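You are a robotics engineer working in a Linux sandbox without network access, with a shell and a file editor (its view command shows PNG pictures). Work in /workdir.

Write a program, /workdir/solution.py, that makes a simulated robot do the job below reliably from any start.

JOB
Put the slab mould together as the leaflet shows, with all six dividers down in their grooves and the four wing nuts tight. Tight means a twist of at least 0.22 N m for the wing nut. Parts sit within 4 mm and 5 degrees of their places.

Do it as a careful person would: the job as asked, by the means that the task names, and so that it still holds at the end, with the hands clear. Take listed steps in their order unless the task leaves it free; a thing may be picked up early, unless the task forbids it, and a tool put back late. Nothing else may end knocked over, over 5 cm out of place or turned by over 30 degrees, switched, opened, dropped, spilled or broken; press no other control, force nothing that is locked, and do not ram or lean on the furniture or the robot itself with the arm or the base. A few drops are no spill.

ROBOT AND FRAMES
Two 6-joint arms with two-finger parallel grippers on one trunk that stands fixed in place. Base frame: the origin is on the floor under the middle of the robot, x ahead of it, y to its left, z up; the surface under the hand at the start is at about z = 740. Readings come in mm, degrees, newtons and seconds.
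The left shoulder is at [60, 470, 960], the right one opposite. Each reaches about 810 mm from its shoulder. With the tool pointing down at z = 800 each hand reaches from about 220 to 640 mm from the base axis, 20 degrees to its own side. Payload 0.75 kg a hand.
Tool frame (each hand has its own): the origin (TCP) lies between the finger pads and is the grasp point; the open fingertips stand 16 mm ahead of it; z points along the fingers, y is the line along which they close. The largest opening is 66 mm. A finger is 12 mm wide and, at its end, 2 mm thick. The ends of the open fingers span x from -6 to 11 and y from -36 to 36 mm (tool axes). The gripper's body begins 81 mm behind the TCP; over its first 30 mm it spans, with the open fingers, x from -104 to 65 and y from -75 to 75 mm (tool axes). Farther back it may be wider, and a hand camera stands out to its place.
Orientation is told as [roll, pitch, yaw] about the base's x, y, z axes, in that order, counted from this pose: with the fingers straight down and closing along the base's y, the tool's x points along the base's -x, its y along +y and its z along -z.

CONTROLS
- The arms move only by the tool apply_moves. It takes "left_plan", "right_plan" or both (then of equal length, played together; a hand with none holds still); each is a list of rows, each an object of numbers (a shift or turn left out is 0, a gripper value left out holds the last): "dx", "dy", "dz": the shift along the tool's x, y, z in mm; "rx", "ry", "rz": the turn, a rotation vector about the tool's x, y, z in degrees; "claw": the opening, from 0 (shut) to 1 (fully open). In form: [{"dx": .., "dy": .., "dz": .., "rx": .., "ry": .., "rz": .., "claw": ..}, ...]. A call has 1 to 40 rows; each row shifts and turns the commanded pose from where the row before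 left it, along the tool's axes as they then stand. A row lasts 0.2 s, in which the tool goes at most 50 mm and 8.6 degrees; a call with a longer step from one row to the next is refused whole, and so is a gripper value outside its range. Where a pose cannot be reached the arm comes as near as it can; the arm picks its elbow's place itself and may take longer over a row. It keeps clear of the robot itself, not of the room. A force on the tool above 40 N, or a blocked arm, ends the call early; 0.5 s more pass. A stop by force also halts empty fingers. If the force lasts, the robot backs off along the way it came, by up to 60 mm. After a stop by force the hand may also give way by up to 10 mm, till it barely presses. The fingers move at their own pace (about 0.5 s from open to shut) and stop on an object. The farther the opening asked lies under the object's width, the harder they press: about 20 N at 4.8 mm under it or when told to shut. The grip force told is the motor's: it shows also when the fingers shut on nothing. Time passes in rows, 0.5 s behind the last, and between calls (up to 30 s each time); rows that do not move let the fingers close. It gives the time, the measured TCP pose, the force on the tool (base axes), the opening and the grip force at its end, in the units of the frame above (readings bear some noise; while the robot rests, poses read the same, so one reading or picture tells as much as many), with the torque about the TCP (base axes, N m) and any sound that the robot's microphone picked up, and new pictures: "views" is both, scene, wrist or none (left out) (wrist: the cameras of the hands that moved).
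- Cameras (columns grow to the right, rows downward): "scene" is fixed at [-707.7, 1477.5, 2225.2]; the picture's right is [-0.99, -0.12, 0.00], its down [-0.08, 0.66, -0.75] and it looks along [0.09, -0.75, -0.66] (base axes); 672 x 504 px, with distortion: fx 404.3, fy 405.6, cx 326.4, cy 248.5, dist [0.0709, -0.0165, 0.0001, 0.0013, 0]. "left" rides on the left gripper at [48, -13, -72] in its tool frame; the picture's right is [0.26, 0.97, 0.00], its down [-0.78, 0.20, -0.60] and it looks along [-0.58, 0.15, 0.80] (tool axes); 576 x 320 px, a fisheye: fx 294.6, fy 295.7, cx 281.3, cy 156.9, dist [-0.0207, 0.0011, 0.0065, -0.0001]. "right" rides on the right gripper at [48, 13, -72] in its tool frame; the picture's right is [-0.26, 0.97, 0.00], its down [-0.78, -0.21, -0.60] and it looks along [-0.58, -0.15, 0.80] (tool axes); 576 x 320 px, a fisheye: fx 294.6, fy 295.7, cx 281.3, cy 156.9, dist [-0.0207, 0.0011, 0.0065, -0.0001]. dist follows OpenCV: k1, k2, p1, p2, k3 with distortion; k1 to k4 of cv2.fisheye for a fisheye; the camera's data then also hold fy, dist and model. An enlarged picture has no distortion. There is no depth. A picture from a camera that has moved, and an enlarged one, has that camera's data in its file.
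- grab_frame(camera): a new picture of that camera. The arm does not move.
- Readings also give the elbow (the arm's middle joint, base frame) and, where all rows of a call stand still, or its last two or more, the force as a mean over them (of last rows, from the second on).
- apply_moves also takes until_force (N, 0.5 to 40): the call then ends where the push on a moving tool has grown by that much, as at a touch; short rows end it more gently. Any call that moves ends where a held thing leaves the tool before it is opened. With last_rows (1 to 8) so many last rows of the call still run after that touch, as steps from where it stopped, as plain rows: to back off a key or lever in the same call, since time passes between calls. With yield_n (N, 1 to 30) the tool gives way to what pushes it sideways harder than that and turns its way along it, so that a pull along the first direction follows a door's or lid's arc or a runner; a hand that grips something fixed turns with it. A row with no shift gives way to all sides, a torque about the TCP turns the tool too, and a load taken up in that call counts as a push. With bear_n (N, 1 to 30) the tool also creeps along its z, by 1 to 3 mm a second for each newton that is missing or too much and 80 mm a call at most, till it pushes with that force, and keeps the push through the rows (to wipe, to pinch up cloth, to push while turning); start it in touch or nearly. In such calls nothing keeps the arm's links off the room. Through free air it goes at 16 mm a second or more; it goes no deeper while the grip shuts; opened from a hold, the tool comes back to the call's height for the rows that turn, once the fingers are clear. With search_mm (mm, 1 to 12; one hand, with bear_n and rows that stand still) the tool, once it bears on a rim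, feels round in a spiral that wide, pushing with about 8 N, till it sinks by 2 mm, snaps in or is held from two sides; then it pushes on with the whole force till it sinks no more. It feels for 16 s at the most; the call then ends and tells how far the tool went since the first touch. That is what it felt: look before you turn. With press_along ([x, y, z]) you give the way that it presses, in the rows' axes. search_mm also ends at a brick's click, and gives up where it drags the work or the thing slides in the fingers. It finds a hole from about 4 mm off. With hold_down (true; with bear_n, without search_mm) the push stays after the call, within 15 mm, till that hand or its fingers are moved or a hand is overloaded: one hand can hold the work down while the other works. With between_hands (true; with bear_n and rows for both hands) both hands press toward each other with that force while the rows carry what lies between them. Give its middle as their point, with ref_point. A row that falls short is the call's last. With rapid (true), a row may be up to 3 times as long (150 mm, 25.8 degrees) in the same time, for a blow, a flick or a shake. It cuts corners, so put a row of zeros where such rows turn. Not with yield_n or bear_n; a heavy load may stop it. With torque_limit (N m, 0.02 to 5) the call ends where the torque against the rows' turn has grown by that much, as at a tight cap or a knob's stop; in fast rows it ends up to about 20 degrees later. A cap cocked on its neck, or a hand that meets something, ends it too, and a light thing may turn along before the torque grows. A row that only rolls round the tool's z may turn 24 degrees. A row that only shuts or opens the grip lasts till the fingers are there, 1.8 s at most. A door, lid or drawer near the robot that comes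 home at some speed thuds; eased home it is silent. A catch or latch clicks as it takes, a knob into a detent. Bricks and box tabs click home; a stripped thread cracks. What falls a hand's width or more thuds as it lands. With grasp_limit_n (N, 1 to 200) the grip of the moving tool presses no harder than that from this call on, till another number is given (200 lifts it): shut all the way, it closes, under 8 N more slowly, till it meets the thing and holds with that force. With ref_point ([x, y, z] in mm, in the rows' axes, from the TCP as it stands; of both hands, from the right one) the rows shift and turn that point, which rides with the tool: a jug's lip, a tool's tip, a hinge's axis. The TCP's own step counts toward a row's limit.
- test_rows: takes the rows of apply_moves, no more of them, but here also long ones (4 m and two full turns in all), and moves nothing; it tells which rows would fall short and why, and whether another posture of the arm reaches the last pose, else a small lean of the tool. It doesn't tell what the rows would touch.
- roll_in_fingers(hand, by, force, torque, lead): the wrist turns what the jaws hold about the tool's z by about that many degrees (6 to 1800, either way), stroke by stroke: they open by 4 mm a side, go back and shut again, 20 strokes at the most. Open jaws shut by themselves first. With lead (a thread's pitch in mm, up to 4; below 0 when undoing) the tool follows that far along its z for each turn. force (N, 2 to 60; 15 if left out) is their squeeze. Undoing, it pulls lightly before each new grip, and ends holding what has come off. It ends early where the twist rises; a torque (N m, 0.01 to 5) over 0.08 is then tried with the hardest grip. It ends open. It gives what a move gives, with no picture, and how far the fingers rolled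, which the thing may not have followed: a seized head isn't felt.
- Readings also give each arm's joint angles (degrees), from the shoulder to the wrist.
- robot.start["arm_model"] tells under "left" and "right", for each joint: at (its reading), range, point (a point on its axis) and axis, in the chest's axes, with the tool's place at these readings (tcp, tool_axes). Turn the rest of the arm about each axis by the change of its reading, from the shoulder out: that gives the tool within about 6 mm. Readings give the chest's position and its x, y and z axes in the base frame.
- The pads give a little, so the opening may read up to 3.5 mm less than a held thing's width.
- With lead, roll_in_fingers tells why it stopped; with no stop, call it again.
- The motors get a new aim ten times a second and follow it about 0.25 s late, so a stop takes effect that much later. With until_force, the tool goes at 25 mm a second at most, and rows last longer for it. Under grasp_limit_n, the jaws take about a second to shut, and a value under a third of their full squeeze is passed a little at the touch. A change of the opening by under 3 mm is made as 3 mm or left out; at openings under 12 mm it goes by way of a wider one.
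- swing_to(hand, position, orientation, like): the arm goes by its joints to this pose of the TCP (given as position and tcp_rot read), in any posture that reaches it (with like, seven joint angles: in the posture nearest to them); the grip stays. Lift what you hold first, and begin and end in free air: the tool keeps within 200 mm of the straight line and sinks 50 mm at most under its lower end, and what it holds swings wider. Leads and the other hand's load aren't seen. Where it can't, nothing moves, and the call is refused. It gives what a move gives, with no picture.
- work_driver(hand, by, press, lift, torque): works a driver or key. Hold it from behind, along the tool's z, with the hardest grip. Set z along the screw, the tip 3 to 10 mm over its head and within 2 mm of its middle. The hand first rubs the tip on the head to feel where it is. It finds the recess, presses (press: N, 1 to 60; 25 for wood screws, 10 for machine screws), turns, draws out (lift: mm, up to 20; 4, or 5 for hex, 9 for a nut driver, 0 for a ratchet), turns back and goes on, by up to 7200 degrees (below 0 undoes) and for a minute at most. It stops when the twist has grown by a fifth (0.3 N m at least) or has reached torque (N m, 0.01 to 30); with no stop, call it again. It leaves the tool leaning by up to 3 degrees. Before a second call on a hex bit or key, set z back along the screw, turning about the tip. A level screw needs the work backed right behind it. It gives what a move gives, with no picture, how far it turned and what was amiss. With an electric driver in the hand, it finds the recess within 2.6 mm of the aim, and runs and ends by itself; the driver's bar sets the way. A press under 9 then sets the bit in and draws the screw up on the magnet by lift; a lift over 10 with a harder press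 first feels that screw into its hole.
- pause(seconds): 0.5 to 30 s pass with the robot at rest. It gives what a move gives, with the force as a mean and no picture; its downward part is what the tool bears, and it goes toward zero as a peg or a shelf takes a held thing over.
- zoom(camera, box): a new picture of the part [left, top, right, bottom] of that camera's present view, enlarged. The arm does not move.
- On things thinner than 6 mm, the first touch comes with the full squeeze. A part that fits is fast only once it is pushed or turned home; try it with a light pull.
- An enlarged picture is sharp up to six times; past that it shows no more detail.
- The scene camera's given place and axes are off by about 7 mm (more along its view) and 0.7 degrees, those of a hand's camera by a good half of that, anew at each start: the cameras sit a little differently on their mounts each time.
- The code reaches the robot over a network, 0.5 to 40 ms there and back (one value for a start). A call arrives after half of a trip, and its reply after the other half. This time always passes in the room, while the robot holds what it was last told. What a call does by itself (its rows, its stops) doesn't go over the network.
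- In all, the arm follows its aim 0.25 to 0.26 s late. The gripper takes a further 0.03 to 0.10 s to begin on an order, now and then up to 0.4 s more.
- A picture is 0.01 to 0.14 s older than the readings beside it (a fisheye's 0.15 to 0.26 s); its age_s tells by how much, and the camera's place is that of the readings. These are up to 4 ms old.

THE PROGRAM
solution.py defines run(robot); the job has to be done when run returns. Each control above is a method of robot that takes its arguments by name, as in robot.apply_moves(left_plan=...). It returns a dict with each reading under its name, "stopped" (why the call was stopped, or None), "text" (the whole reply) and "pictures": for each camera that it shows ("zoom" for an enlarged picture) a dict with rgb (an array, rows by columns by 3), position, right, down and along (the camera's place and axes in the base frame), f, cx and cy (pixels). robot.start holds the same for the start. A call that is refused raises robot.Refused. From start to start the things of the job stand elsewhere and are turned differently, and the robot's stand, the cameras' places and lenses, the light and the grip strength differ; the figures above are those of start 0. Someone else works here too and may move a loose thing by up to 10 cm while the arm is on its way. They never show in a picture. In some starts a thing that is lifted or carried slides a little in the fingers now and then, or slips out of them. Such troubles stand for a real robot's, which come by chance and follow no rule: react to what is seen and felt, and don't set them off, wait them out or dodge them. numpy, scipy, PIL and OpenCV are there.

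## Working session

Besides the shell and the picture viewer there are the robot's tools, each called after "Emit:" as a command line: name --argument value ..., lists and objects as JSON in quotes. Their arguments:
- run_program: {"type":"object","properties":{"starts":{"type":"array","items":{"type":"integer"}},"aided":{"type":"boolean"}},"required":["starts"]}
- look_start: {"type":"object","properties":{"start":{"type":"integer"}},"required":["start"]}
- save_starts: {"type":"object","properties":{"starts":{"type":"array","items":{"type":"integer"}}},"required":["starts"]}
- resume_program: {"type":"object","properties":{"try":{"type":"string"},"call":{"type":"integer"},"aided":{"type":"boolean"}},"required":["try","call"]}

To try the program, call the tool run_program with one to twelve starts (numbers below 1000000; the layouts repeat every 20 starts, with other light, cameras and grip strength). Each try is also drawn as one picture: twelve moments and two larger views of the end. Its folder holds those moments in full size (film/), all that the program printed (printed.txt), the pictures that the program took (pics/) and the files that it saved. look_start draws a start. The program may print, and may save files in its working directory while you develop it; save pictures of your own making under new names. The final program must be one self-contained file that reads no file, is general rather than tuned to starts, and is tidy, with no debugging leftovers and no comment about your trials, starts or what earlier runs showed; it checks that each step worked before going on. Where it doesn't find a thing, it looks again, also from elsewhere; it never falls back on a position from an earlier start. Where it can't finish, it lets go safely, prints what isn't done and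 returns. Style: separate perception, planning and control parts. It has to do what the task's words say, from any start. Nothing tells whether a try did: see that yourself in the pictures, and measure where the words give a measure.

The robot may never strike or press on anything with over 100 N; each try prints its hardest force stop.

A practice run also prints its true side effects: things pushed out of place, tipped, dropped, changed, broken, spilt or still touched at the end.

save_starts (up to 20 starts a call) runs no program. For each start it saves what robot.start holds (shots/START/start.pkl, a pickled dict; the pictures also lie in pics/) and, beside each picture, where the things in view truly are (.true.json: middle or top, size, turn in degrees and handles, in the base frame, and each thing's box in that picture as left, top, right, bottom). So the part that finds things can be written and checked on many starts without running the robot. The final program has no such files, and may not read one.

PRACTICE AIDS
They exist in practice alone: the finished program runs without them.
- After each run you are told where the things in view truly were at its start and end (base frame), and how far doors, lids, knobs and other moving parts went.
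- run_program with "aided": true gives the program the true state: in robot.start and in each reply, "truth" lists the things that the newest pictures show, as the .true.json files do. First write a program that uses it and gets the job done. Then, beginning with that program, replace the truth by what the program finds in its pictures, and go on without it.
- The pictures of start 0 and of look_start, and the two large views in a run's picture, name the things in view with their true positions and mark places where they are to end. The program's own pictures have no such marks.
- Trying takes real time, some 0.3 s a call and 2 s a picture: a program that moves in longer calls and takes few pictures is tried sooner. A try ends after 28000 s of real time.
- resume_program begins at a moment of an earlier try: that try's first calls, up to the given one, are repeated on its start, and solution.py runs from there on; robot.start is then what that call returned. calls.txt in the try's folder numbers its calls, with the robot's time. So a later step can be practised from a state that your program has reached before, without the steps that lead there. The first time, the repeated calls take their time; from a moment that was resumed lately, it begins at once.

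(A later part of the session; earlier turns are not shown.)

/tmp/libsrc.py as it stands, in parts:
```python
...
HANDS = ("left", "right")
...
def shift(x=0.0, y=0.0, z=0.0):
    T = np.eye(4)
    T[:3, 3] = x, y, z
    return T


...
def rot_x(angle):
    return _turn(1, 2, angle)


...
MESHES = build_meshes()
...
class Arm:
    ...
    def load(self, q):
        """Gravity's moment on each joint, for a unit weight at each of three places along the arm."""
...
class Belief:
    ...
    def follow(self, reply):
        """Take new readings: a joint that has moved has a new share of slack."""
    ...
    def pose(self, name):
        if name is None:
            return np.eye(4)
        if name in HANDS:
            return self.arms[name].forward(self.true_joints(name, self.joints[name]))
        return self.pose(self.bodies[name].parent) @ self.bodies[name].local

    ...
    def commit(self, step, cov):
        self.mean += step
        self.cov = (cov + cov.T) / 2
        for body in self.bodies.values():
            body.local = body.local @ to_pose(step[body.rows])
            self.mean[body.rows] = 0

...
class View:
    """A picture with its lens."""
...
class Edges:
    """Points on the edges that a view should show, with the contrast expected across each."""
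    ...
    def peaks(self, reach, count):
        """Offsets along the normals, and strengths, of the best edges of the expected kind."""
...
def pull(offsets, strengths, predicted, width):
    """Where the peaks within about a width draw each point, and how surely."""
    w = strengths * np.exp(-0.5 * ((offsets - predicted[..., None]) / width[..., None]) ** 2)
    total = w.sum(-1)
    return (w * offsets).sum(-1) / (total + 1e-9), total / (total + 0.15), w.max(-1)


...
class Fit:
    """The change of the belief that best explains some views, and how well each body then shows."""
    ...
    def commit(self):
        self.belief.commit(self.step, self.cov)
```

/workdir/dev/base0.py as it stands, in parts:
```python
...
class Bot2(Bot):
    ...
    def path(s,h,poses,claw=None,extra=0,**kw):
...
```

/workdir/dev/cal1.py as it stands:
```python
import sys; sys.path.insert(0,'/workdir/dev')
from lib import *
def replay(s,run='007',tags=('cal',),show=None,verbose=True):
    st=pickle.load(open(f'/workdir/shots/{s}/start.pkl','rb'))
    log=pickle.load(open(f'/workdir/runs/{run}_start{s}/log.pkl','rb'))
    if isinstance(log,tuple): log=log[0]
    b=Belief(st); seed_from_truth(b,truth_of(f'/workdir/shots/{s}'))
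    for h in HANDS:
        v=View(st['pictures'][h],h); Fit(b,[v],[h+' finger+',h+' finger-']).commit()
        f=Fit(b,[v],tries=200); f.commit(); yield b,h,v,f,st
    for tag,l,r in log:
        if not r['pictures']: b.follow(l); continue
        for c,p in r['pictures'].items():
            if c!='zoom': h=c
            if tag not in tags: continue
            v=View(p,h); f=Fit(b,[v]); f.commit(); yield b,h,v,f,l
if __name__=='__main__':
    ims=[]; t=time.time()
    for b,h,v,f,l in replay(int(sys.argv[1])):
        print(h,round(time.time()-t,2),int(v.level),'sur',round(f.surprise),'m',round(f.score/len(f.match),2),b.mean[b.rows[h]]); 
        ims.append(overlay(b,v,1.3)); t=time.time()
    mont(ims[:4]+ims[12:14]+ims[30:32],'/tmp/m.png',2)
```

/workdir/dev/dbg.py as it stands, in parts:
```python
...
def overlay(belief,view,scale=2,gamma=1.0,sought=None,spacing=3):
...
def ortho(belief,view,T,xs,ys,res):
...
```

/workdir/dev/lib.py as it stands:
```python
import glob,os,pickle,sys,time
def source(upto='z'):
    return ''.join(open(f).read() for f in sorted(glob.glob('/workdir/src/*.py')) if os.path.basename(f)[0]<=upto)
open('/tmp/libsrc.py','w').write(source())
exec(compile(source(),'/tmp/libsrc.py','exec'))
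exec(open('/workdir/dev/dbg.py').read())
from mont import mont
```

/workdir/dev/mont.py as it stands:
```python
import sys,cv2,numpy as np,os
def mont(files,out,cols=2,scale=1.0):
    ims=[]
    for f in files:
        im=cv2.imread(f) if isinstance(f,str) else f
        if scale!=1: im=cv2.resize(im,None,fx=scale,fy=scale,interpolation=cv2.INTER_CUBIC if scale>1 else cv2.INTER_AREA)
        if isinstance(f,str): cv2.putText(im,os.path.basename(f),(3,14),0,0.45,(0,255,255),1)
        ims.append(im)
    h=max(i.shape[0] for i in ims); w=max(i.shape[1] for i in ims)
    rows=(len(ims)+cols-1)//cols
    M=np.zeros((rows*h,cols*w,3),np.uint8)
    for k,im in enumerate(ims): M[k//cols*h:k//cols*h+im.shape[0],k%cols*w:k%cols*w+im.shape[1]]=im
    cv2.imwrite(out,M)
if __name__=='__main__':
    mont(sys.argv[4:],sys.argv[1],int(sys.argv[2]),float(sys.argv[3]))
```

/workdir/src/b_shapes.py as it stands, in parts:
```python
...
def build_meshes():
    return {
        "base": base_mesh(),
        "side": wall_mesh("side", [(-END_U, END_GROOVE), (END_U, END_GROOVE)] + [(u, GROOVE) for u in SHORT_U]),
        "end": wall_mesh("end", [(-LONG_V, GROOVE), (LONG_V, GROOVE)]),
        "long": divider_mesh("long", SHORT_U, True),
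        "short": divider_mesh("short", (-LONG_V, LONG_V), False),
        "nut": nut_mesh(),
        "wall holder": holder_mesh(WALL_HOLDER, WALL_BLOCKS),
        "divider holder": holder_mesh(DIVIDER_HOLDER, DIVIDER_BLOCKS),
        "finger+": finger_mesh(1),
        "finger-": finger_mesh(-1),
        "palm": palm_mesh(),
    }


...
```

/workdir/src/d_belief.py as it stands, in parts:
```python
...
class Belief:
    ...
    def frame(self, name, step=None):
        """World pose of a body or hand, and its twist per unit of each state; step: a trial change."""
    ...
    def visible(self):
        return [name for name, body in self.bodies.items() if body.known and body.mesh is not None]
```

View /tmp/m.png

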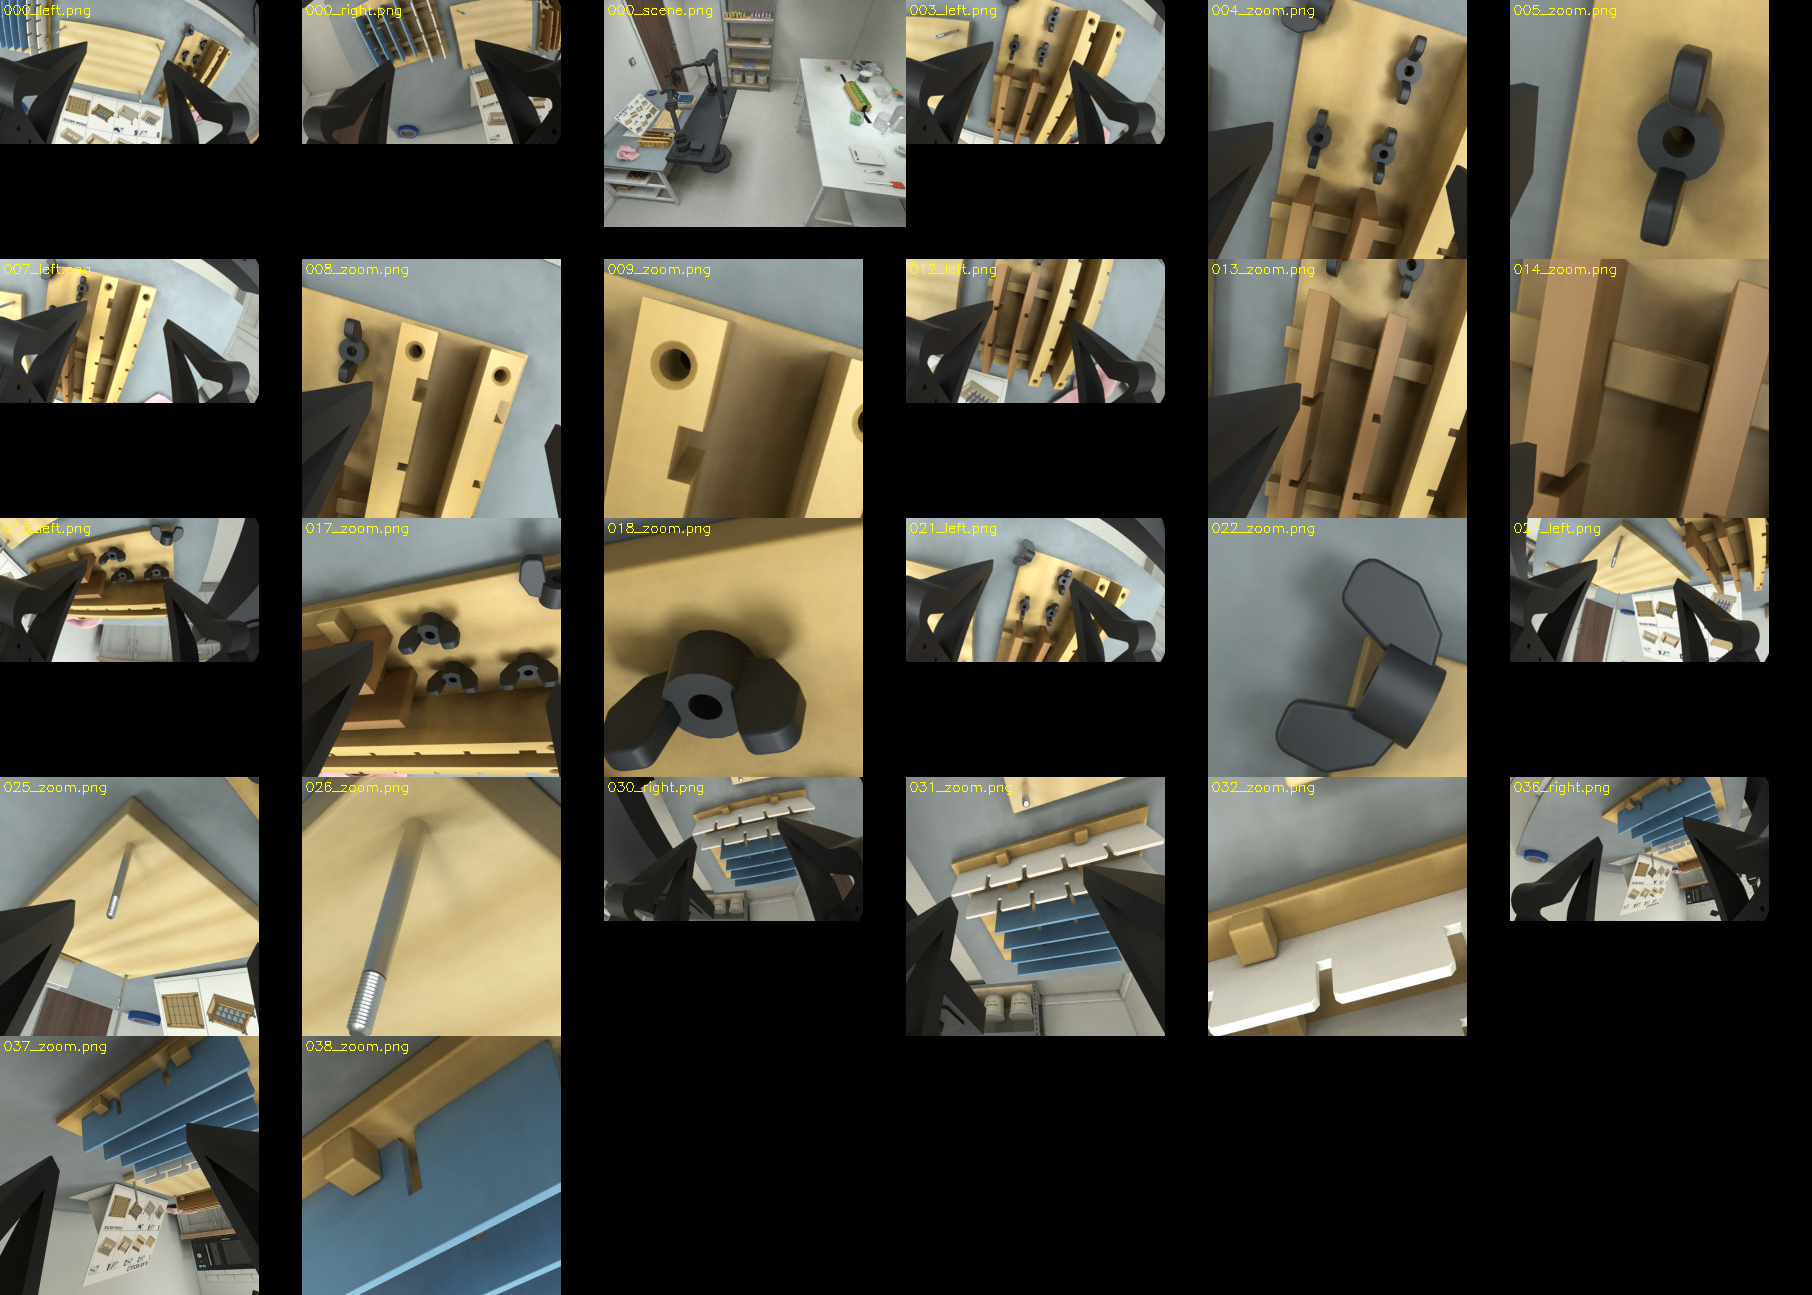

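```bash
cd /workdir; cat > dev/geo.py <<'E'
import sys; sys.path.insert(0,'/workdir/dev')
from lib import *
from cal1 import replay
import collections
def gather(acc,b,v,sought=None):
    meshes={n:b.bodies[n].mesh for n in b.visible()}
    frames={n:b.frame(n) for n in [*meshes,v.camera]}
    e=Edges(v,frames,meshes,set(meshes if sought is None else sought),3)
    if not len(e.pixels): return
    o,s=e.peaks(int(np.clip(1.8*np.median(e.scale),4,14)),3)
    t=np.zeros(len(o)); w=np.maximum(e.scale*1.0,1.5)
    t,sure,best=pull(o,s,t,w); t,sure,best=pull(o,s,t,np.ones(len(o)))
    for i in np.flatnonzero(best>.3):
        body=b.bodies[e.name[i]]
        if 'finger' in body.kind: continue
        acc[body.kind,e.edge[i]%1000].append(np.r_[e.jacobian[i,body.rows[:3]],t[i]])
def report(acc,kinds,least=25):
    for (k,i),rows in sorted(acc.items()):
        if k not in kinds or len(rows)<least: continue
        rows=np.array(rows); a,bb=MESHES[k].edges[i][:2]
        A,y=rows[:,:3],rows[:,3]; w=np.ones(len(y))
        for _ in range(5):
            H=(A.T*w)@A+np.eye(3)*0.02*w.sum(); d=np.linalg.solve(H,(A.T*w)@y); w=1/(1+((y-A@d)/.7)**2)
        print(k,i,a,bb,len(y),'d',d,'info',np.sqrt(np.diag(H)/w.sum()).round(1))
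if __name__=='__main__':
    acc=collections.defaultdict(list)
    for s,run,tags in ((0,'007',('cal',)),(9,'007',('cal',)),(12,'007',('cal',)),(0,'006',('',))):
        lv=[]
        for b,h,v,f,l in replay(s,run,tags):
            lv.append((h[0],int(v.level),round(f.surprise),round(f.score/len(f.match),2)))
            if f.score/len(f.match)>.4: gather(acc,b,v)
        print(s,lv); print([b.mean[b.rows[h]][:10] for h in HANDS])
    pickle.dump(dict(acc),open('/tmp/acc.pkl','wb'))
    report(acc,['base','wall holder','divider holder'],60)
E
sed -i 's/OFFSET_SPREAD = .*/OFFSET_SPREAD = np.array([1.5, 1.5, 1.5, 3.0, 2.5, 3.0])/' src/d_belief.py
python3 dev/geo.py
```

```text
0 [('l', 193, 17, np.float64(0.59)), ('r', 152, 68, np.float64(0.54)), ('l', 178, 21, np.float64(0.55)), ('l', 162, 10, np.float64(0.64)), ('l', 157, 9, np.float64(0.56)), ('l', 167, 44, np.float64(0.59)), ('l', 187, 8, np.float64(0.57)), ('l', 162, 8, np.float64(0.61)), ('l', 203, 10, np.float64(0.64)), ('l', 171, 10, np.float64(0.47)), ('l', 160, 15, np.float64(0.6)), ('l', 182, 11, np.float64(0.64)), ('l', 153, 1, np.float64(0.57)), ('l', 155, 6, np.float64(0.65)), ('l', 164, 10, np.float64(0.61)), ('l', 179, 4, np.float64(0.52)), ('l', 156, 3, np.float64(0.57)), ('l', 160, 6, np.float64(0.54)), ('l', 149, 5, np.float64(0.48)), ('l', 144, 6, np.float64(0.55)), ('l', 184, 3, np.float64(0.51)), ('l', 166, 2, np.float64(0.6)), ('l', 147, 2, np.float64(0.63)), ('l', 150, 3, np.float64(0.6)), ('r', 161, 63, np.float64(0.5)), ('r', 154, 26, np.float64(0.5)), ('r', 140, 26, np.float64(0.66)), ('r', 135, 17, np.float64(0.53)), ('r', 149, 33, np.float64(0.5)), ('r', 164, 8, np.float64(0.61)), ('r', 140, 22, np.float64(0.54)), ('r', 153, 17, np.float64(0.53)), ('r', 144, 22, np.float64(0.55)), ('r', 188,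 4, np.float64(0.57)), ('r', 146, 3, np.float64(0.52)), ('r', 180, 17, np.float64(0.5)), ('r', 151, 3, np.float64(0.63)), ('r', 191, 5, np.float64(0.66)), ('r', 156, 13, np.float64(0.6)), ('r', 127, 5, np.float64(0.59)), ('r', 138, 20, np.float64(0.6)), ('r', 161, 5, np.float64(0.52)), ('r', 156, 12, np.float64(0.6)), ('r', 180, 14, np.float64(0.59)), ('r', 140, 4, np.float64(0.52)), ('r', 132, 23, np.float64(0.53))]
[array([-1.05, -0.53,  0.25,  1.81, -1.26,  2.71, -0.07,  0.76,  0.29,  0.17]), array([-1.72,  0.12, -0.03,  5.15, -1.33, -3.56, -0.4 ,  0.74,  0.05, -0.21])]
9 [('l', 192, 13, np.float64(0.62)), ('r', 166, 40, np.float64(0.54)), ('l', 162, 29, np.float64(0.56)), ('l', 171, 7, np.float64(0.63)), ('l', 167, 7, np.float64(0.62)), ('l', 157, 14, np.float64(0.52)), ('l', 187, 7, np.float64(0.57)), ('l', 174, 6, np.float64(0.56)), ('l', 178, 6, np.float64(0.67)), ('l', 177, 14, np.float64(0.52)), ('l', 179, 9, np.float64(0.66)), ('l', 191, 2, np.float64(0.63)), ('l', 155, 3, np.float64(0.67)), ('l', 191, 1, np.float64(0.63)), ('l', 156, 10, np.float64(0.56)), ('l', 179, 2, np.float64(0.58)), ('l', 158, 4, np.float64(0.62)), ('l', 155, 5, np.float64(0.6)), ('l', 163, 5, np.float64(0.63)), ('l', 171, 3, np.float64(0.62)), ('l', 160, 4, np.float64(0.52)), ('l', 175, 2, np.float64(0.68)), ('l', 170, 2, np.float64(0.67)), ('l', 146, 1, np.float64(0.63)), ('r', 151, 66, np.float64(0.48)), ('r', 165, 21, np.float64(0.5)), ('r', 148, 46, np.float64(0.64)), ('r', 159, 16, np.float64(0.47)), ('r', 170, 20, np.float64(0.55)), ('r', 155, 14, np.float64(0.59)), ('r', 147, 15, np.float64(0.56)), ('r', 173, 6, np.float64(0.51)), ('r', 149, 13, np.float64(0.52)), ('r', 187, 4, np.float64(0.54)), ('r', 156, 5, np.float64(0.51)), ('r', 163, 16, np.float64(0.52)), ('r', 163, 7, np.float64(0.59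)), ('r', 199, 9, np.float64(0.59)), ('r', 168, 6, np.float64(0.58)), ('r', 160, 3, np.float64(0.59)), ('r', 156, 20, np.float64(0.61)), ('r', 154, 7, np.float64(0.49)), ('r', 165, 10, np.float64(0.56)), ('r', 184, 9, np.float64(0.56)), ('r', 155, 3, np.float64(0.54)), ('r', 160, 11, np.float64(0.55))]
[array([ 1.35,  0.36, -0.22, -3.13,  0.12,  2.74,  0.12, -0.18,  0.3 , -0.07]), array([ 1.73,  0.4 , -0.39, -4.95,  1.62,  2.14,  0.5 , -1.07,  0.57, -0.34])]
12 [('l', 178, 41, np.float64(0.57)), ('r', 27, 88, np.float64(0.55)), ('l', 152, 43, np.float64(0.54)), ('l', 157, 20, np.float64(0.61)), ('l', 168, 10, np.float64(0.6)), ('l', 165, 26, np.float64(0.53)), ('l', 161, 8, np.float64(0.49)), ('l', 174, 32, np.float64(0.52)), ('l', 171, 16, np.float64(0.59)), ('l', 174, 9, np.float64(0.48)), ('l', 162, 13, np.float64(0.62)), ('l', 179, 9, np.float64(0.53)), ('l', 167, 5, np.float64(0.62)), ('l', 177, 4, np.float64(0.57)), ('l', 167, 16, np.float64(0.47)), ('l', 170, 9, np.float64(0.56)), ('l', 163, 9, np.float64(0.61)), ('l', 152, 4, np.float64(0.58)), ('l', 153, 5, np.float64(0.61)), ('l', 146, 4, np.float64(0.59)), ('l', 155, 5, np.float64(0.5)), ('l', 172, 6, np.float64(0.59)), ('l', 153, 4, np.float64(0.62)), ('l', 181, 3, np.float64(0.57)), ('r', 29, 56, np.float64(0.59)), ('r', 27, 29, np.float64(0.56)), ('r', 27, 29, np.float64(0.64)), ('r', 27, 18, np.float64(0.53)), ('r', 27, 22, np.float64(0.62)), ('r', 26, 26, np.float64(0.62)), ('r', 25, 18, np.float64(0.58)), ('r', 30, 10, np.float64(0.53)), ('r', 25, 10, np.float64(0.53)), ('r', 28, 16, np.float64(0.6)), ('r', 30, 9, np.float64(0.51)), ('r', 28, 9, np.float64(0.52)), ('r', 25, 11, np.float64(0.67)), ('r', 32, 4, np.float64(0.58)), ('r', 29, 20, np.float64(0.6)), ('r', 32, 1, np.float64(0.58)), ('r', 26, 8,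 np.float64(0.67)), ('r', 27, 5, np.float64(0.54)), ('r', 27, 12, np.float64(0.57)), ('r', 29, 10, np.float64(0.57)), ('r', 24, 3, np.float64(0.57)), ('r', 27, 6, np.float64(0.6))]
[array([-3.33, -0.82,  0.04,  8.61, -1.23,  0.2 , -0.23,  1.14,  0.22,  0.7 ]), array([ 0.17,  0.11, -1.14, -0.77, -0.52,  2.19,  0.08,  0.77,  0.77, -0.59])]
0 [('l', 193, 17, np.float64(0.59)), ('r', 152, 68, np.float64(0.54)), ('l', 176, 63, np.float64(0.52)), ('l', 156, 43, np.float64(0.24)), ('l', 153, 0, np.float64(0.09)), ('l', 208, 37, np.float64(0.55)), ('l', 179, 9, np.float64(0.12)), ('l', 179, 0, np.float64(0.01)), ('l', 180, 64, np.float64(0.51)), ('l', 136, 167, np.float64(0.34)), ('l', 135, 9, np.float64(0.25)), ('l', 166, 39, np.float64(0.59)), ('l', 162, 211, np.float64(0.54)), ('l', 170, 0, np.float64(0.36)), ('l', 187, 20, np.float64(0.53)), ('l', 147, 0, np.float64(0.16)), ('l', 203, 33, np.float64(0.57)), ('l', 200, 10, np.float64(0.49)), ('l', 199, 0, np.float64(0.18)), ('r', 135, 33, np.float64(0.61)), ('r', 152, 979, np.float64(0.55)), ('r', 175, 3, np.float64(0.05)), ('r', 154, 27, np.float64(0.67)), ('r', 140, 29, np.float64(0.69)), ('r', 108, 19, np.float64(0.46))]
[array([-0.98, -0.07,  0.3 ,  1.41, -1.35,  2.5 , -0.8 ,  0.99,  1.96,  2.17]), array([-1.84,  0.54,  0.25,  4.94, -1.41, -3.55, -1.25,  1.  ,  0.79, -0.23])]
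base 0 [-160. -113.    0.] [ 160. -113.    0.] 1241 d [ 0.   -0.25  0.29] info [0.1 0.9 0.3]
base 1 [-160. -113.   15.] [ 160. -113.   15.] 4202 d [ 0.   -0.3   0.69] info [0.1 1.  0.3]
base 3 [ 160. -113.    0.] [160. 113.   0.] 1256 d [0.13 0.   0.11] info [0.8 0.1 0.5]
base 4 [ 160. -113.   15.] [160. 113.  15.] 3703 d [ 0.08 -0.    1.53] info [0.9 0.1 0.5]
base 5 [ 160. -113.    0.] [ 160. -113.   15.] 60 d [-0.24  0.81  0.  ] info [0.5 0.9 0.1]
base 7 [160. 113.  15.] [-160.  113.   15.] 3791 d [-0.   -0.07  0.45] info [0.1 0.7 0.5]
base 9 [-160.  113.    0.] [-160. -113.    0.] 1053 d [-0.31 -0.   -0.54] info [1.1 0.1 0.7]
base 10 [-160.  113.   15.] [-160. -113.   15.] 4423 d [-0.62 -0.    1.08] info [1.  0.1 0.5]
base 20 [-139.22  -92.1    15.  ] [-139.22  -92.1    79.  ] 135 d [-0.53 -0.15 -0.  ] info [0.3 0.9 0.1]
base 23 [-140.78  -92.1    15.  ] [-140.78  -92.1    79.  ] 187 d [ 0.12 -0.45 -0.  ] info [0.8 1.7 0.1]
base 32 [-142.9   -95.78   15.  ] [-142.9   -95.78   79.  ] 66 d [0.41 0.28 0.  ] info [1.1 0.3 0.1]
base 38 [-140.78  -97.9    15.  ] [-140.78  -97.9    79.  ] 97 d [ 0.12 -0.06  0.  ] info [0.3 1.1 0.1]
base 41 [-139.22  -97.9    15.  ] [-139.22  -97.9    79.  ] 225 d [-0.1  -0.31  0.  ] info [0.7 1.7 0.1]
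base 50 [-137.1    95.78   15.  ] [-137.1    95.78   79.  ] 117 d [0.29 0.03 0.  ] info [0.9 0.3 0.1]
base 53 [-137.88   97.12   15.  ] [-137.88   97.12   79.  ] 72 d [ 0.12  0.17 -0.  ] info [0.6 0.6 0.1]
base 56 [-139.22   97.9    15.  ] [-139.22   97.9    79.  ] 104 d [-0.33  0.16  0.  ] info [0.2 0.6 0.1]
base 65 [-142.9    95.78   15.  ] [-142.9    95.78   79.  ] 75 d [ 0.46 -0.11 -0.  ] info [0.9 0.4 0.1]
base 68 [-142.9    94.22   15.  ] [-142.9    94.22   79.  ] 122 d [0.48 0.37 0.  ] info [0.9 0.3 0.1]
base 74 [-140.78   92.1    15.  ] [-140.78   92.1    79.  ] 135 d [ 0.13 -0.2   0.  ] info [0.2 0.5 0.1]
base 83 [-137.1    94.22   15.  ] [-137.1    94.22   79.  ] 86 d [ 0.25 -0.11  0.  ] info [0.9 0.2 0.1]
base 92 [140.78 -92.1   15.  ] [140.78 -92.1   79.  ] 181 d [-0.08 -0.24 -0.  ] info [0.3 1.1 0.1]
base 95 [139.22 -92.1   15.  ] [139.22 -92.1   79.  ] 198 d [-0.07 -0.24 -0.  ] info [0.3 1.  0.1]
base 98 [137.88 -92.88  15.  ] [137.88 -92.88  79.  ] 69 d [-0.36 -0.26 -0.  ] info [0.7 0.7 0.1]
base 110 [139.22 -97.9   15.  ] [139.22 -97.9   79.  ] 160 d [-0.38  0.19 -0.  ] info [0.3 1.1 0.1]
base 113 [140.78 -97.9   15.  ] [140.78 -97.9   79.  ] 181 d [-0.42  0.28  0.  ] info [0.3 1.  0.1]
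base 116 [142.12 -97.12  15.  ] [142.12 -97.12  79.  ] 81 d [-0.57  0.27 -0.  ] info [0.6 0.8 0.1]
base 125 [142.12  97.12  15.  ] [142.12  97.12  79.  ] 86 d [-0.75 -0.63 -0.  ] info [0.6 0.7 0.1]
base 134 [137.88  97.12  15.  ] [137.88  97.12  79.  ] 85 d [-0.5 -0.4  0. ] info [0.5 0.6 0.1]
base 143 [137.88  92.88  15.  ] [137.88  92.88  79.  ] 71 d [-0.69  0.39  0.  ] info [0.7 0.7 0.1]
base 146 [139.22  92.1   15.  ] [139.22  92.1   79.  ] 101 d [-0.64  0.67 -0.  ] info [0.4 0.7 0.1]
base 149 [140.78  92.1   15.  ] [140.78  92.1   79.  ] 95 d [-0.18  0.18 -0.  ] info [0.4 0.7 0.1]
base 152 [142.12  92.88  15.  ] [142.12  92.88  79.  ] 80 d [-0.36  0.2  -0.  ] info [0.6 0.7 0.1]
divider holder 0 [-122.5 -118.     0. ] [ 122.5 -118.     0. ] 461 d [-0.   -0.07  0.77] info [0.1 2.1 1.6]
divider holder 1 [-122.5 -118.    10. ] [ 122.5 -118.    10. ] 1388 d [-0.   -0.47 -0.23] info [0.1 1.5 1.2]
divider holder 4 [ 122.5 -118.    10. ] [122.5 118.   10. ] 2276 d [-0.07  0.   -0.14] info [0.9 0.1 0.5]
divider holder 6 [122.5 118.    0. ] [-122.5  118.     0. ] 1477 d [-0.   -0.61  0.12] info [0.1 0.8 0.5]
divider holder 7 [122.5 118.   10. ] [-122.5  118.    10. ] 2394 d [-0.   -0.15 -1.13] info [0.1 0.9 0.4]
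divider holder 10 [-122.5  118.    10. ] [-122.5 -118.    10. ] 1949 d [ 0.04  0.   -0.33] info [0.9 0.1 0.4]
wall holder 0 [-155.  -95.    0.] [155. -95.   0.] 3986 d [0.   0.17 0.4 ] info [0.1 0.8 0.5]
wall holder 1 [-155.  -95.   10.] [155. -95.  10.] 4600 d [-0.    0.01 -1.04] info [0.1 1.  0.5]
wall holder 4 [155. -95.  10.] [155.  95.  10.] 346 d [-0.06 -0.   -0.65] info [0.6 0.1 0.5]
wall holder 10 [-155.   95.   10.] [-155.  -95.   10.] 925 d [-0.04  0.   -0.6 ] info [1.  0.1 0.3]
```

```bash
cd /workdir; python3 - <<'E'
import sys; sys.path.insert(0,'/workdir/dev')
from lib import *
from geo import report
acc=pickle.load(open('/tmp/acc.pkl','rb'))
report(acc,['side','end'],70)
log=pickle.load(open('runs/006_start0/log.pkl','rb'))
for i in (2,3,4,6,7,8):
    for c,p in log[i][2]['pictures'].items(): print(c,{k:(np.round(v,3) if k not in('model',) else v) for k,v in p.items() if k!='rgb'})
E
```

```text
end 1 [30.8  6.  50. ] [30.8  1.  50. ] 82 d [ 0.45 -0.   -0.01] info [0.8 0.1 0.7]
end 4 [30.8  1.  50. ] [25.8  1.  50. ] 85 d [ 0.   -0.53 -0.11] info [0.1 1.  0.5]
end 7 [25.8  1.  50. ] [25.8  6.  50. ] 122 d [ 0.79  0.   -0.32] info [0.8 0.1 0.6]
end 9 [25.8  6.   0. ] [-25.8   6.    0. ] 124 d [-0.   -0.01  0.08] info [0.1 1.1 0.3]
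end 10 [25.8  6.  50. ] [-25.8   6.   50. ] 1022 d [-0.    0.17  0.01] info [0.1 0.8 0.6]
end 13 [-25.8   6.   50. ] [-25.8   1.   50. ] 97 d [-0.45 -0.   -0.54] info [1.  0.1 0.6]
end 16 [-25.8   1.   50. ] [-30.8   1.   50. ] 134 d [ 0.   -0.57 -0.3 ] info [0.1 1.  0.5]
end 19 [-30.8   1.   50. ] [-30.8   6.   50. ] 151 d [-0.46 -0.   -0.17] info [1.  0.1 0.5]
end 21 [-30.8   6.    0. ] [-89.5   6.    0. ] 154 d [ 0.   -0.01  0.16] info [0.1 1.1 0.3]
end 22 [-30.8   6.   50. ] [-89.5   6.   50. ] 1639 d [0.   0.16 0.02] info [0.1 0.9 0.8]
end 24 [-89.5   6.    0. ] [-89.5  -6.    0. ] 325 d [ 0.57  0.   -0.05] info [1.1 0.1 0.6]
end 25 [-89.5   6.   50. ] [-89.5  -6.   50. ] 339 d [ 0.03 -0.   -0.23] info [1.2 0.1 0.8]
end 26 [-89.5   6.    0. ] [-89.5   6.   50. ] 452 d [ 0.67  0.1  -0.  ] info [1.  0.7 0.1]
end 27 [-89.5  -6.    0. ] [89.5 -6.   0. ] 2650 d [ 0.    0.15 -0.25] info [0.1 0.8 0.5]
end 28 [-89.5  -6.   50. ] [89.5 -6.  50. ] 5053 d [-0.    0.15 -0.39] info [0.1 0.9 0.6]
end 29 [-89.5  -6.    0. ] [-89.5  -6.   50. ] 363 d [ 0.41  0.29 -0.  ] info [0.9 0.6 0.1]
end 31 [89.5 -6.  50. ] [89.5  6.  50. ] 210 d [-0.31  0.   -0.55] info [0.7 0.1 0.6]
end 32 [89.5 -6.   0. ] [89.5 -6.  50. ] 528 d [-0.2   0.65 -0.  ] info [0.5 0.6 0.1]
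end 33 [89.5  6.   0. ] [30.8  6.   0. ] 117 d [-0.   -0.03  0.06] info [0.1 1.  0.3]
end 34 [89.5  6.  50. ] [30.8  6.  50. ] 848 d [ 0.    0.02 -0.32] info [0.1 0.8 0.5]
end 35 [89.5  6.   0. ] [89.5  6.  50. ] 90 d [ 0.08 -0.13  0.  ] info [0.4 1.  0.1]
side 4 [125.5   5.   50. ] [112.5   5.   50. ] 154 d [-0.   -0.71  0.63] info [0.1 0.7 0.5]
side 10 [112.5  10.   50. ] [70.3 10.  50. ] 653 d [0.   0.28 0.02] info [0.1 0.6 0.6]
side 16 [70.3  5.  50. ] [65.3  5.  50. ] 79 d [-0.   -0.64  0.6 ] info [0.1 0.7 0.7]
side 19 [65.3  5.  50. ] [65.3 10.  50. ] 84 d [1.05 0.   0.28] info [0.8 0.1 0.7]
side 22 [65.3 10.  50. ] [25.1 10.  50. ] 867 d [ 0.    0.44 -0.23] info [0.1 0.7 0.8]
side 28 [25.1  5.  50. ] [20.1  5.  50. ] 98 d [-0.   -0.61  0.48] info [0.1 0.7 0.7]
side 31 [20.1  5.  50. ] [20.1 10.  50. ] 90 d [ 0.74 -0.    0.17] info [0.9 0.1 0.6]
side 34 [20.1 10.  50. ] [-20.1  10.   50. ] 1001 d [ 0.    0.26 -0.06] info [0.1 0.7 0.8]
side 40 [-20.1   5.   50. ] [-25.1   5.   50. ] 119 d [ 0.   -0.74  0.38] info [0.1 0.8 0.7]
side 43 [-25.1   5.   50. ] [-25.1  10.   50. ] 87 d [0.16 0.   0.02] info [1.  0.1 0.7]
side 46 [-25.1  10.   50. ] [-65.3  10.   50. ] 1061 d [0.   0.2  0.04] info [0.1 0.8 0.8]
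side 49 [-65.3  10.   50. ] [-65.3   5.   50. ] 76 d [-0.69  0.    0.02] info [1.  0.1 0.4]
side 52 [-65.3   5.   50. ] [-70.3   5.   50. ] 115 d [-0.   -0.55  0.11] info [0.1 0.8 0.8]
side 55 [-70.3   5.   50. ] [-70.3  10.   50. ] 75 d [-0.6   0.    0.01] info [1.1 0.1 0.5]
side 58 [-70.3  10.   50. ] [-112.5   10.    50. ] 1006 d [0.   0.16 0.13] info [0.1 0.8 0.9]
side 64 [-112.5    5.    50. ] [-125.5    5.    50. ] 282 d [ 0.   -0.56  0.21] info [0.1 0.9 0.9]
side 70 [-125.5   10.    50. ] [-152.   10.   50.] 396 d [0.   0.07 0.24] info [0.1 0.8 0.9]
side 73 [-152.   10.   50.] [-152.  -10.   50.] 211 d [0.1  0.   0.15] info [1.1 0.1 0.4]
side 75 [-152.  -10.    0.] [152. -10.   0.] 1835 d [-0.   -3.41  2.36] info [0.1 0.8 0.7]
side 76 [-152.  -10.   50.] [152. -10.  50.] 7175 d [ 0.   -0.12 -0.15] info [0.1 0.8 0.8]
side 77 [-152.  -10.    0.] [-152.  -10.   50.] 331 d [ 0.55 -0.03  0.  ] info [0.8 0.4 0.1]
side 79 [152. -10.  50.] [152.  10.  50.] 155 d [-0.13  0.    0.52] info [0.6 0.1 0.6]
side 80 [152. -10.   0.] [152. -10.  50.] 375 d [-0.44  0.49 -0.  ] info [0.5 0.6 0.1]
side 82 [152.  10.  50.] [125.5  10.   50. ] 234 d [0.   0.12 0.23] info [0.1 0.7 0.5]
left {'position': array([301.6, 284.1, 953.2]), 'right': array([-0.24,  0.97,  0.05]), 'down': array([0.9 , 0.21, 0.39]), 'along': array([ 0.37,  0.14, -0.92]), 'f': np.float64(294.6), 'cx': np.float64(281.3), 'cy': np.float64(156.9), 'fy': np.float64(295.7), 'dist': array([-0.02,  0.  ,  0.01, -0.  ]), 'model': 'fisheye', 'age_s': np.float64(0.214)}
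zoom {'position': array([301.6, 284.1, 953. ]), 'right': array([-0.24,  0.97,  0.05]), 'down': array([0.9 , 0.21, 0.39]), 'along': array([ 0.37,  0.14, -0.92]), 'f': np.float64(648.5), 'cx': np.float64(345.2), 'cy': np.float64(420.3), 'age_s': np.float64(0.211)}
zoom {'position': array([301.5, 284.1, 952.9]), 'right': array([-0.24,  0.97,  0.05]), 'down': array([0.9 , 0.21, 0.39]), 'along': array([ 0.37,  0.14, -0.92]), 'f': np.float64(2148.7), 'cx': np.float64(723.6), 'cy': np.float64(683.3), 'age_s': np.float64(0.217)}
left {'position': array([264.1, 378.2, 966.7]), 'right': array([-0.24,  0.97,  0.07]), 'down': array([0.91, 0.2 , 0.36]), 'along': array([ 0.34,  0.15, -0.93]), 'f': np.float64(294.6), 'cx': np.float64(281.3), 'cy': np.float64(156.9), 'fy': np.float64(295.7), 'dist': array([-0.02,  0.  ,  0.01, -0.  ]), 'model': 'fisheye', 'age_s': np.float64(0.216)}
zoom {'position': array([263.8, 378.3, 966.8]), 'right': array([-0.24,  0.97,  0.07]), 'down': array([0.91, 0.2 , 0.36]), 'along': array([ 0.34,  0.15, -0.93]), 'f': np.float64(646.6), 'cx': np.float64(356.3), 'cy': np.float64(420.8), 'age_s': np.float64(0.223)}
zoom {'position': array([263.7, 378.4, 966.8]), 'right': array([-0.24,  0.97,  0.07]), 'down': array([0.91, 0.2 , 0.36]), 'along': array([ 0.34,  0.15, -0.93]), 'f': np.float64(1504.4), 'cx': np.float64(421.2), 'cy': np.float64(735.8), 'age_s': np.float64(0.219)}
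```

```bash
cd /workdir; python3 - <<'E'
import sys; sys.path.insert(0,'/workdir/dev')
from lib import *
from cal1 import replay
for b,h,v,f,l in replay(0): pass
log=pickle.load(open('runs/006_start0/log.pkl','rb'))
ims=[]
for tag,l,r in log:
    if not r['pictures']: b.follow(l); continue
    for c,p in r['pictures'].items():
        if c!='zoom': h=c
        v=View(p,h)
        if c!='zoom':
            f=Fit(b,[v]); f.commit(); print(round(f.surprise),f.score/len(f.match))
        else: ims.append(overlay(b,v,1.0))
mont([ims[i] for i in (0,2,3,4,5,9,11,12,13)],'/tmp/m.png',3)
E
```

```text
25 0.5102834675039157
34 0.5408980466745871
17 0.511377594459822
49 0.5928185828674221
21 0.5120460509559394
29 0.5601804712150119
26 0.6060326918227312
11 0.6636770304116351
```

View /tmp/m.png

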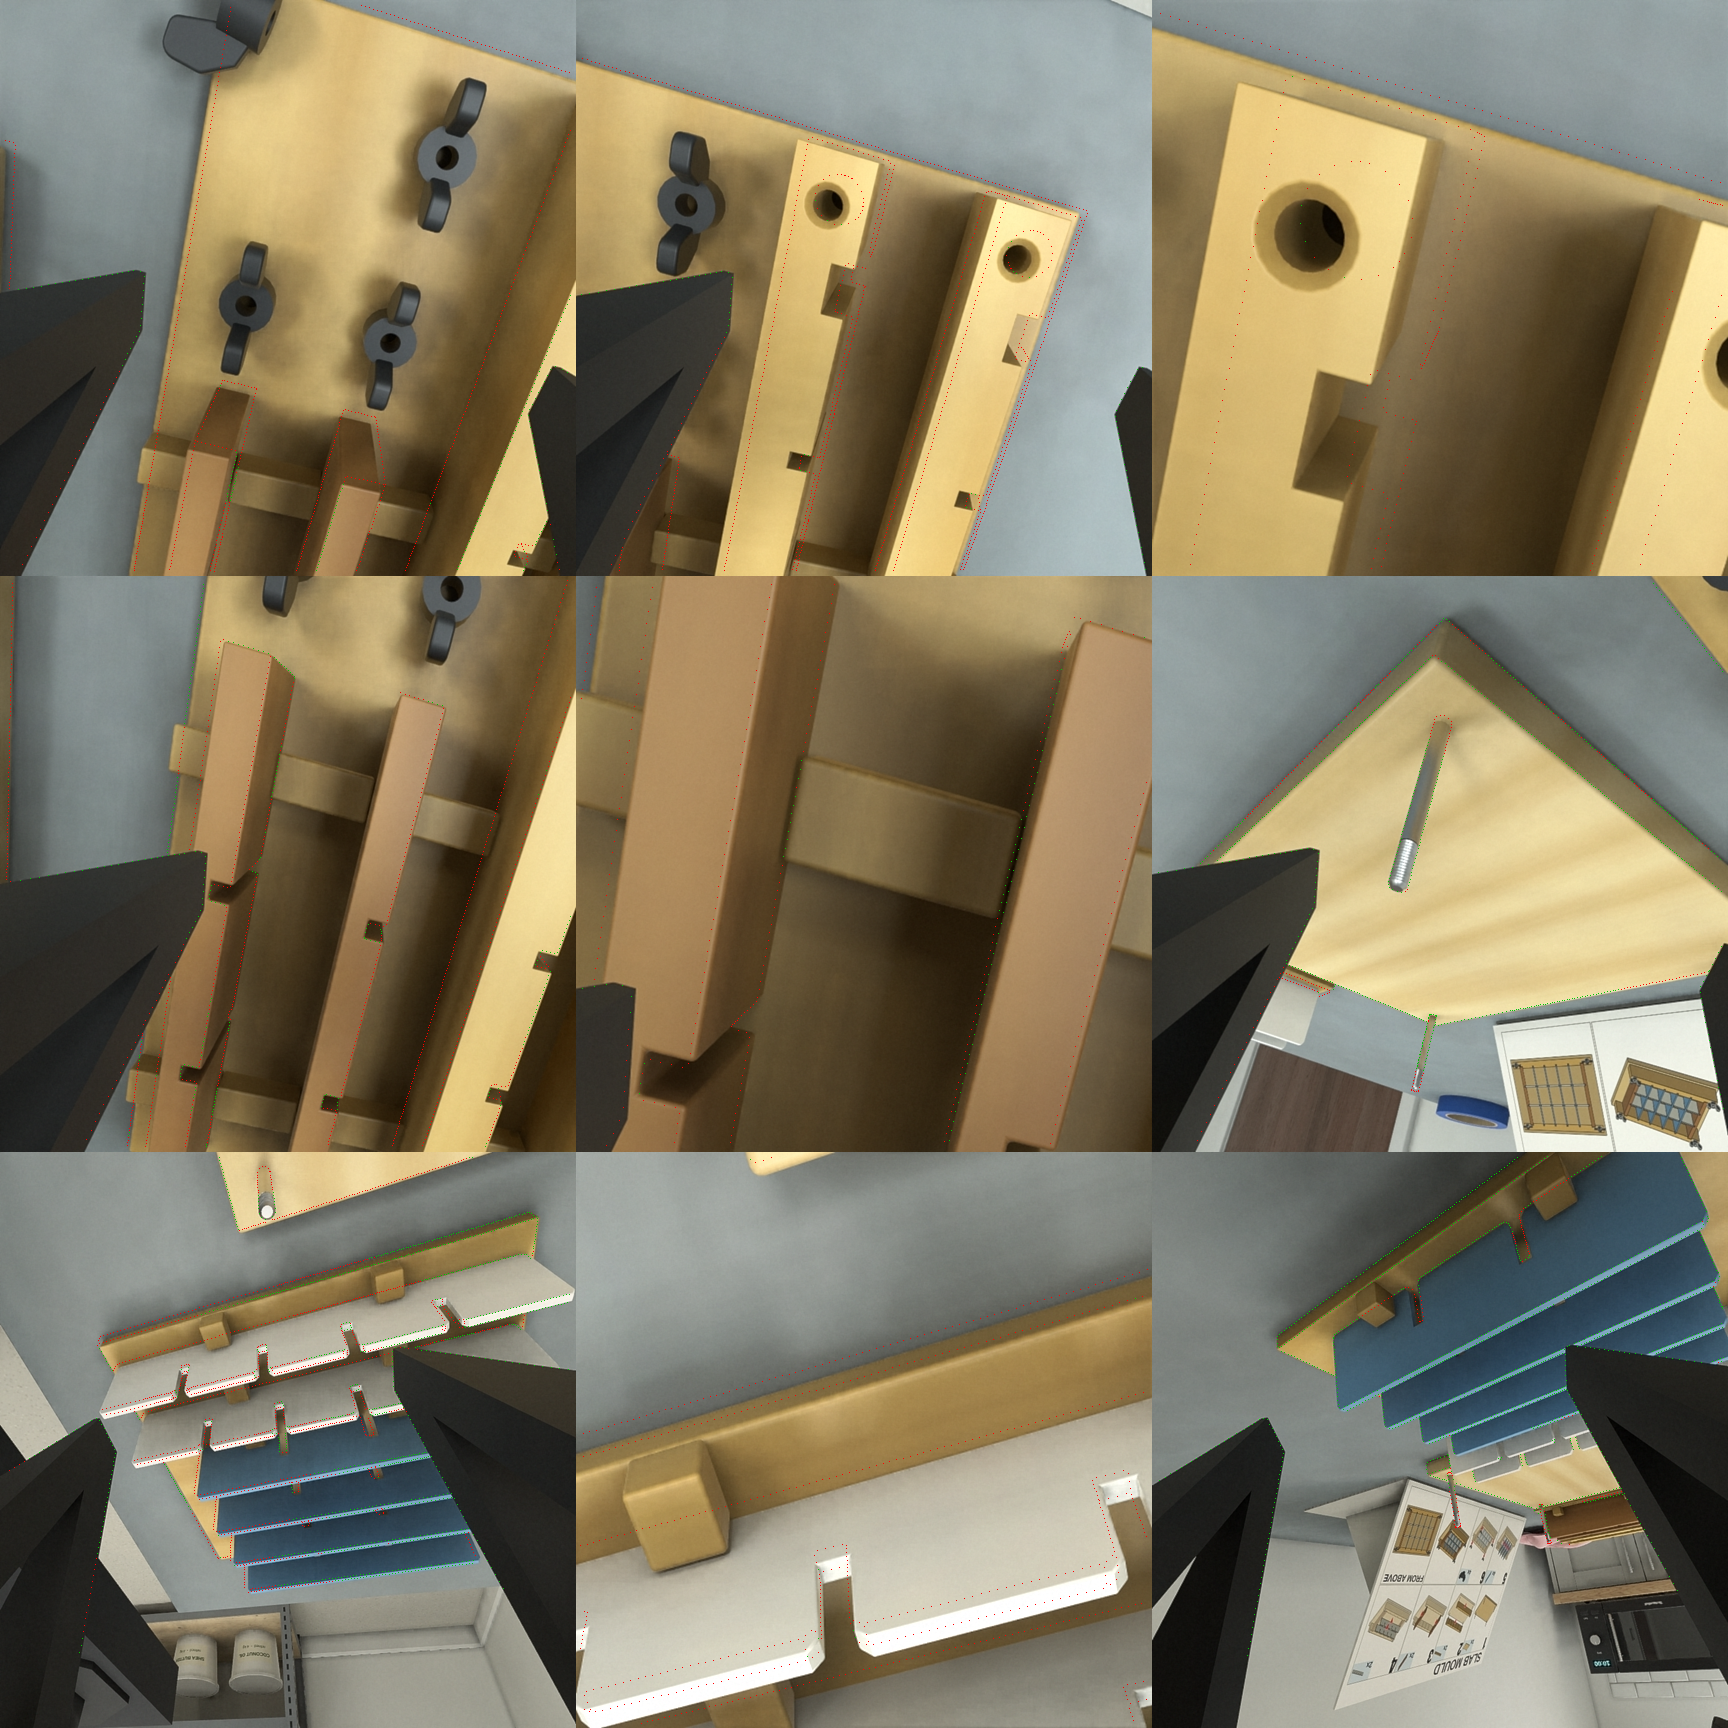

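```bash
cd /workdir; sed -i 's/BASE_SIZE = .*/BASE_SIZE = (320.0, 226.0, 16.0)/; s/^STUD_U, STUD_V, STUD_TOP = .*/STUD_U, STUD_V, STUD_TOP = 139.5, 95.0, 80.0/; s/^GROOVE_DEPTH, END_GROOVE, GROOVE = .*/GROOVE_DEPTH, END_GROOVE, GROOVE = 5.5, 13.0, 5.0/; s/^LONG_V = .*/LONG_V = 28.7/; s/^SHORT_U = .*/SHORT_U = (-68.4, -22.8, 22.8, 68.4)/' src/b_shapes.py
cat > dev/geo2.py <<'E'
import sys; sys.path.insert(0,'/workdir/dev')
from lib import *
from cal1 import replay
import copy
for b,h,v,f,l in replay(0): pass
log=pickle.load(open('runs/006_start0/log.pkl','rb'))
Z=[]
for tag,l,r in log:
    if not r['pictures']: b.follow(l); continue
    for c,p in r['pictures'].items():
        if c!='zoom': h=c
        v=View(p,h)
        if c!='zoom' or p['f']<700:
            rows=b.rows[h][10:]; b.cov[rows,rows]+=.3**2
            f=Fit(b,[v]); f.commit(); print(round(f.surprise),f.score/len(f.match))
        if c=='zoom': Z.append((copy.deepcopy(b),v))
def O(i,name,T,xs,ys,res): 
    bb,v=Z[i]; return ortho(bb,v,bb.pose(name)@T,xs,ys,res)
if __name__=='__main__':
  ims=[O(2,'side 2',shift(z=50),(-156,-56),(-14,14),.1),O(3,'side 2',shift(z=50),(-156,-106),(-14,14),.05),
     O(2,'side 3',shift(z=50),(-156,-56),(-14,14),.1),O(4,'end 1',shift(z=50),(-95,45),(-14,14),.14),
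     O(4,'wall holder',shift(z=24),(-40,160),(-110,20),.2),O(11,'long 0',shift(y=2)@rot_x(90),(-125,125),(-5,55),.25),
     O(12,'long 0',shift(y=2)@rot_x(90),(-85,15),(-5,55),.1),O(14,'short 5',shift(y=-2)@rot_x(90),(-30,70),(-5,55),.1)]
  cv2.imwrite('/tmp/m.png',np.concatenate([np.pad(i,((0,0),(0,1010-i.shape[1]),(0,0))) for i in ims[:5]]))
  cv2.imwrite('/tmp/m2.png',np.concatenate([np.pad(i,((0,0),(0,1010-i.shape[1]),(0,0))) for i in ims[5:]]))
E
python3 dev/geo2.py
```

```text
17 0.5212194831014836
11 0.44126943937115803
23 0.5592234697530302
24 0.5550462727484431
7 0.5211717475983626
14 0.3860928232714387
35 0.6035625850638
11 0.5716313864223035
15 0.5233323157025719
26 0.5930655853530437
11 0.5475788719195388
18 0.6132445334899533
13 0.6259628321226783
9 0.6661916764173539
20 0.6828857709953546
```

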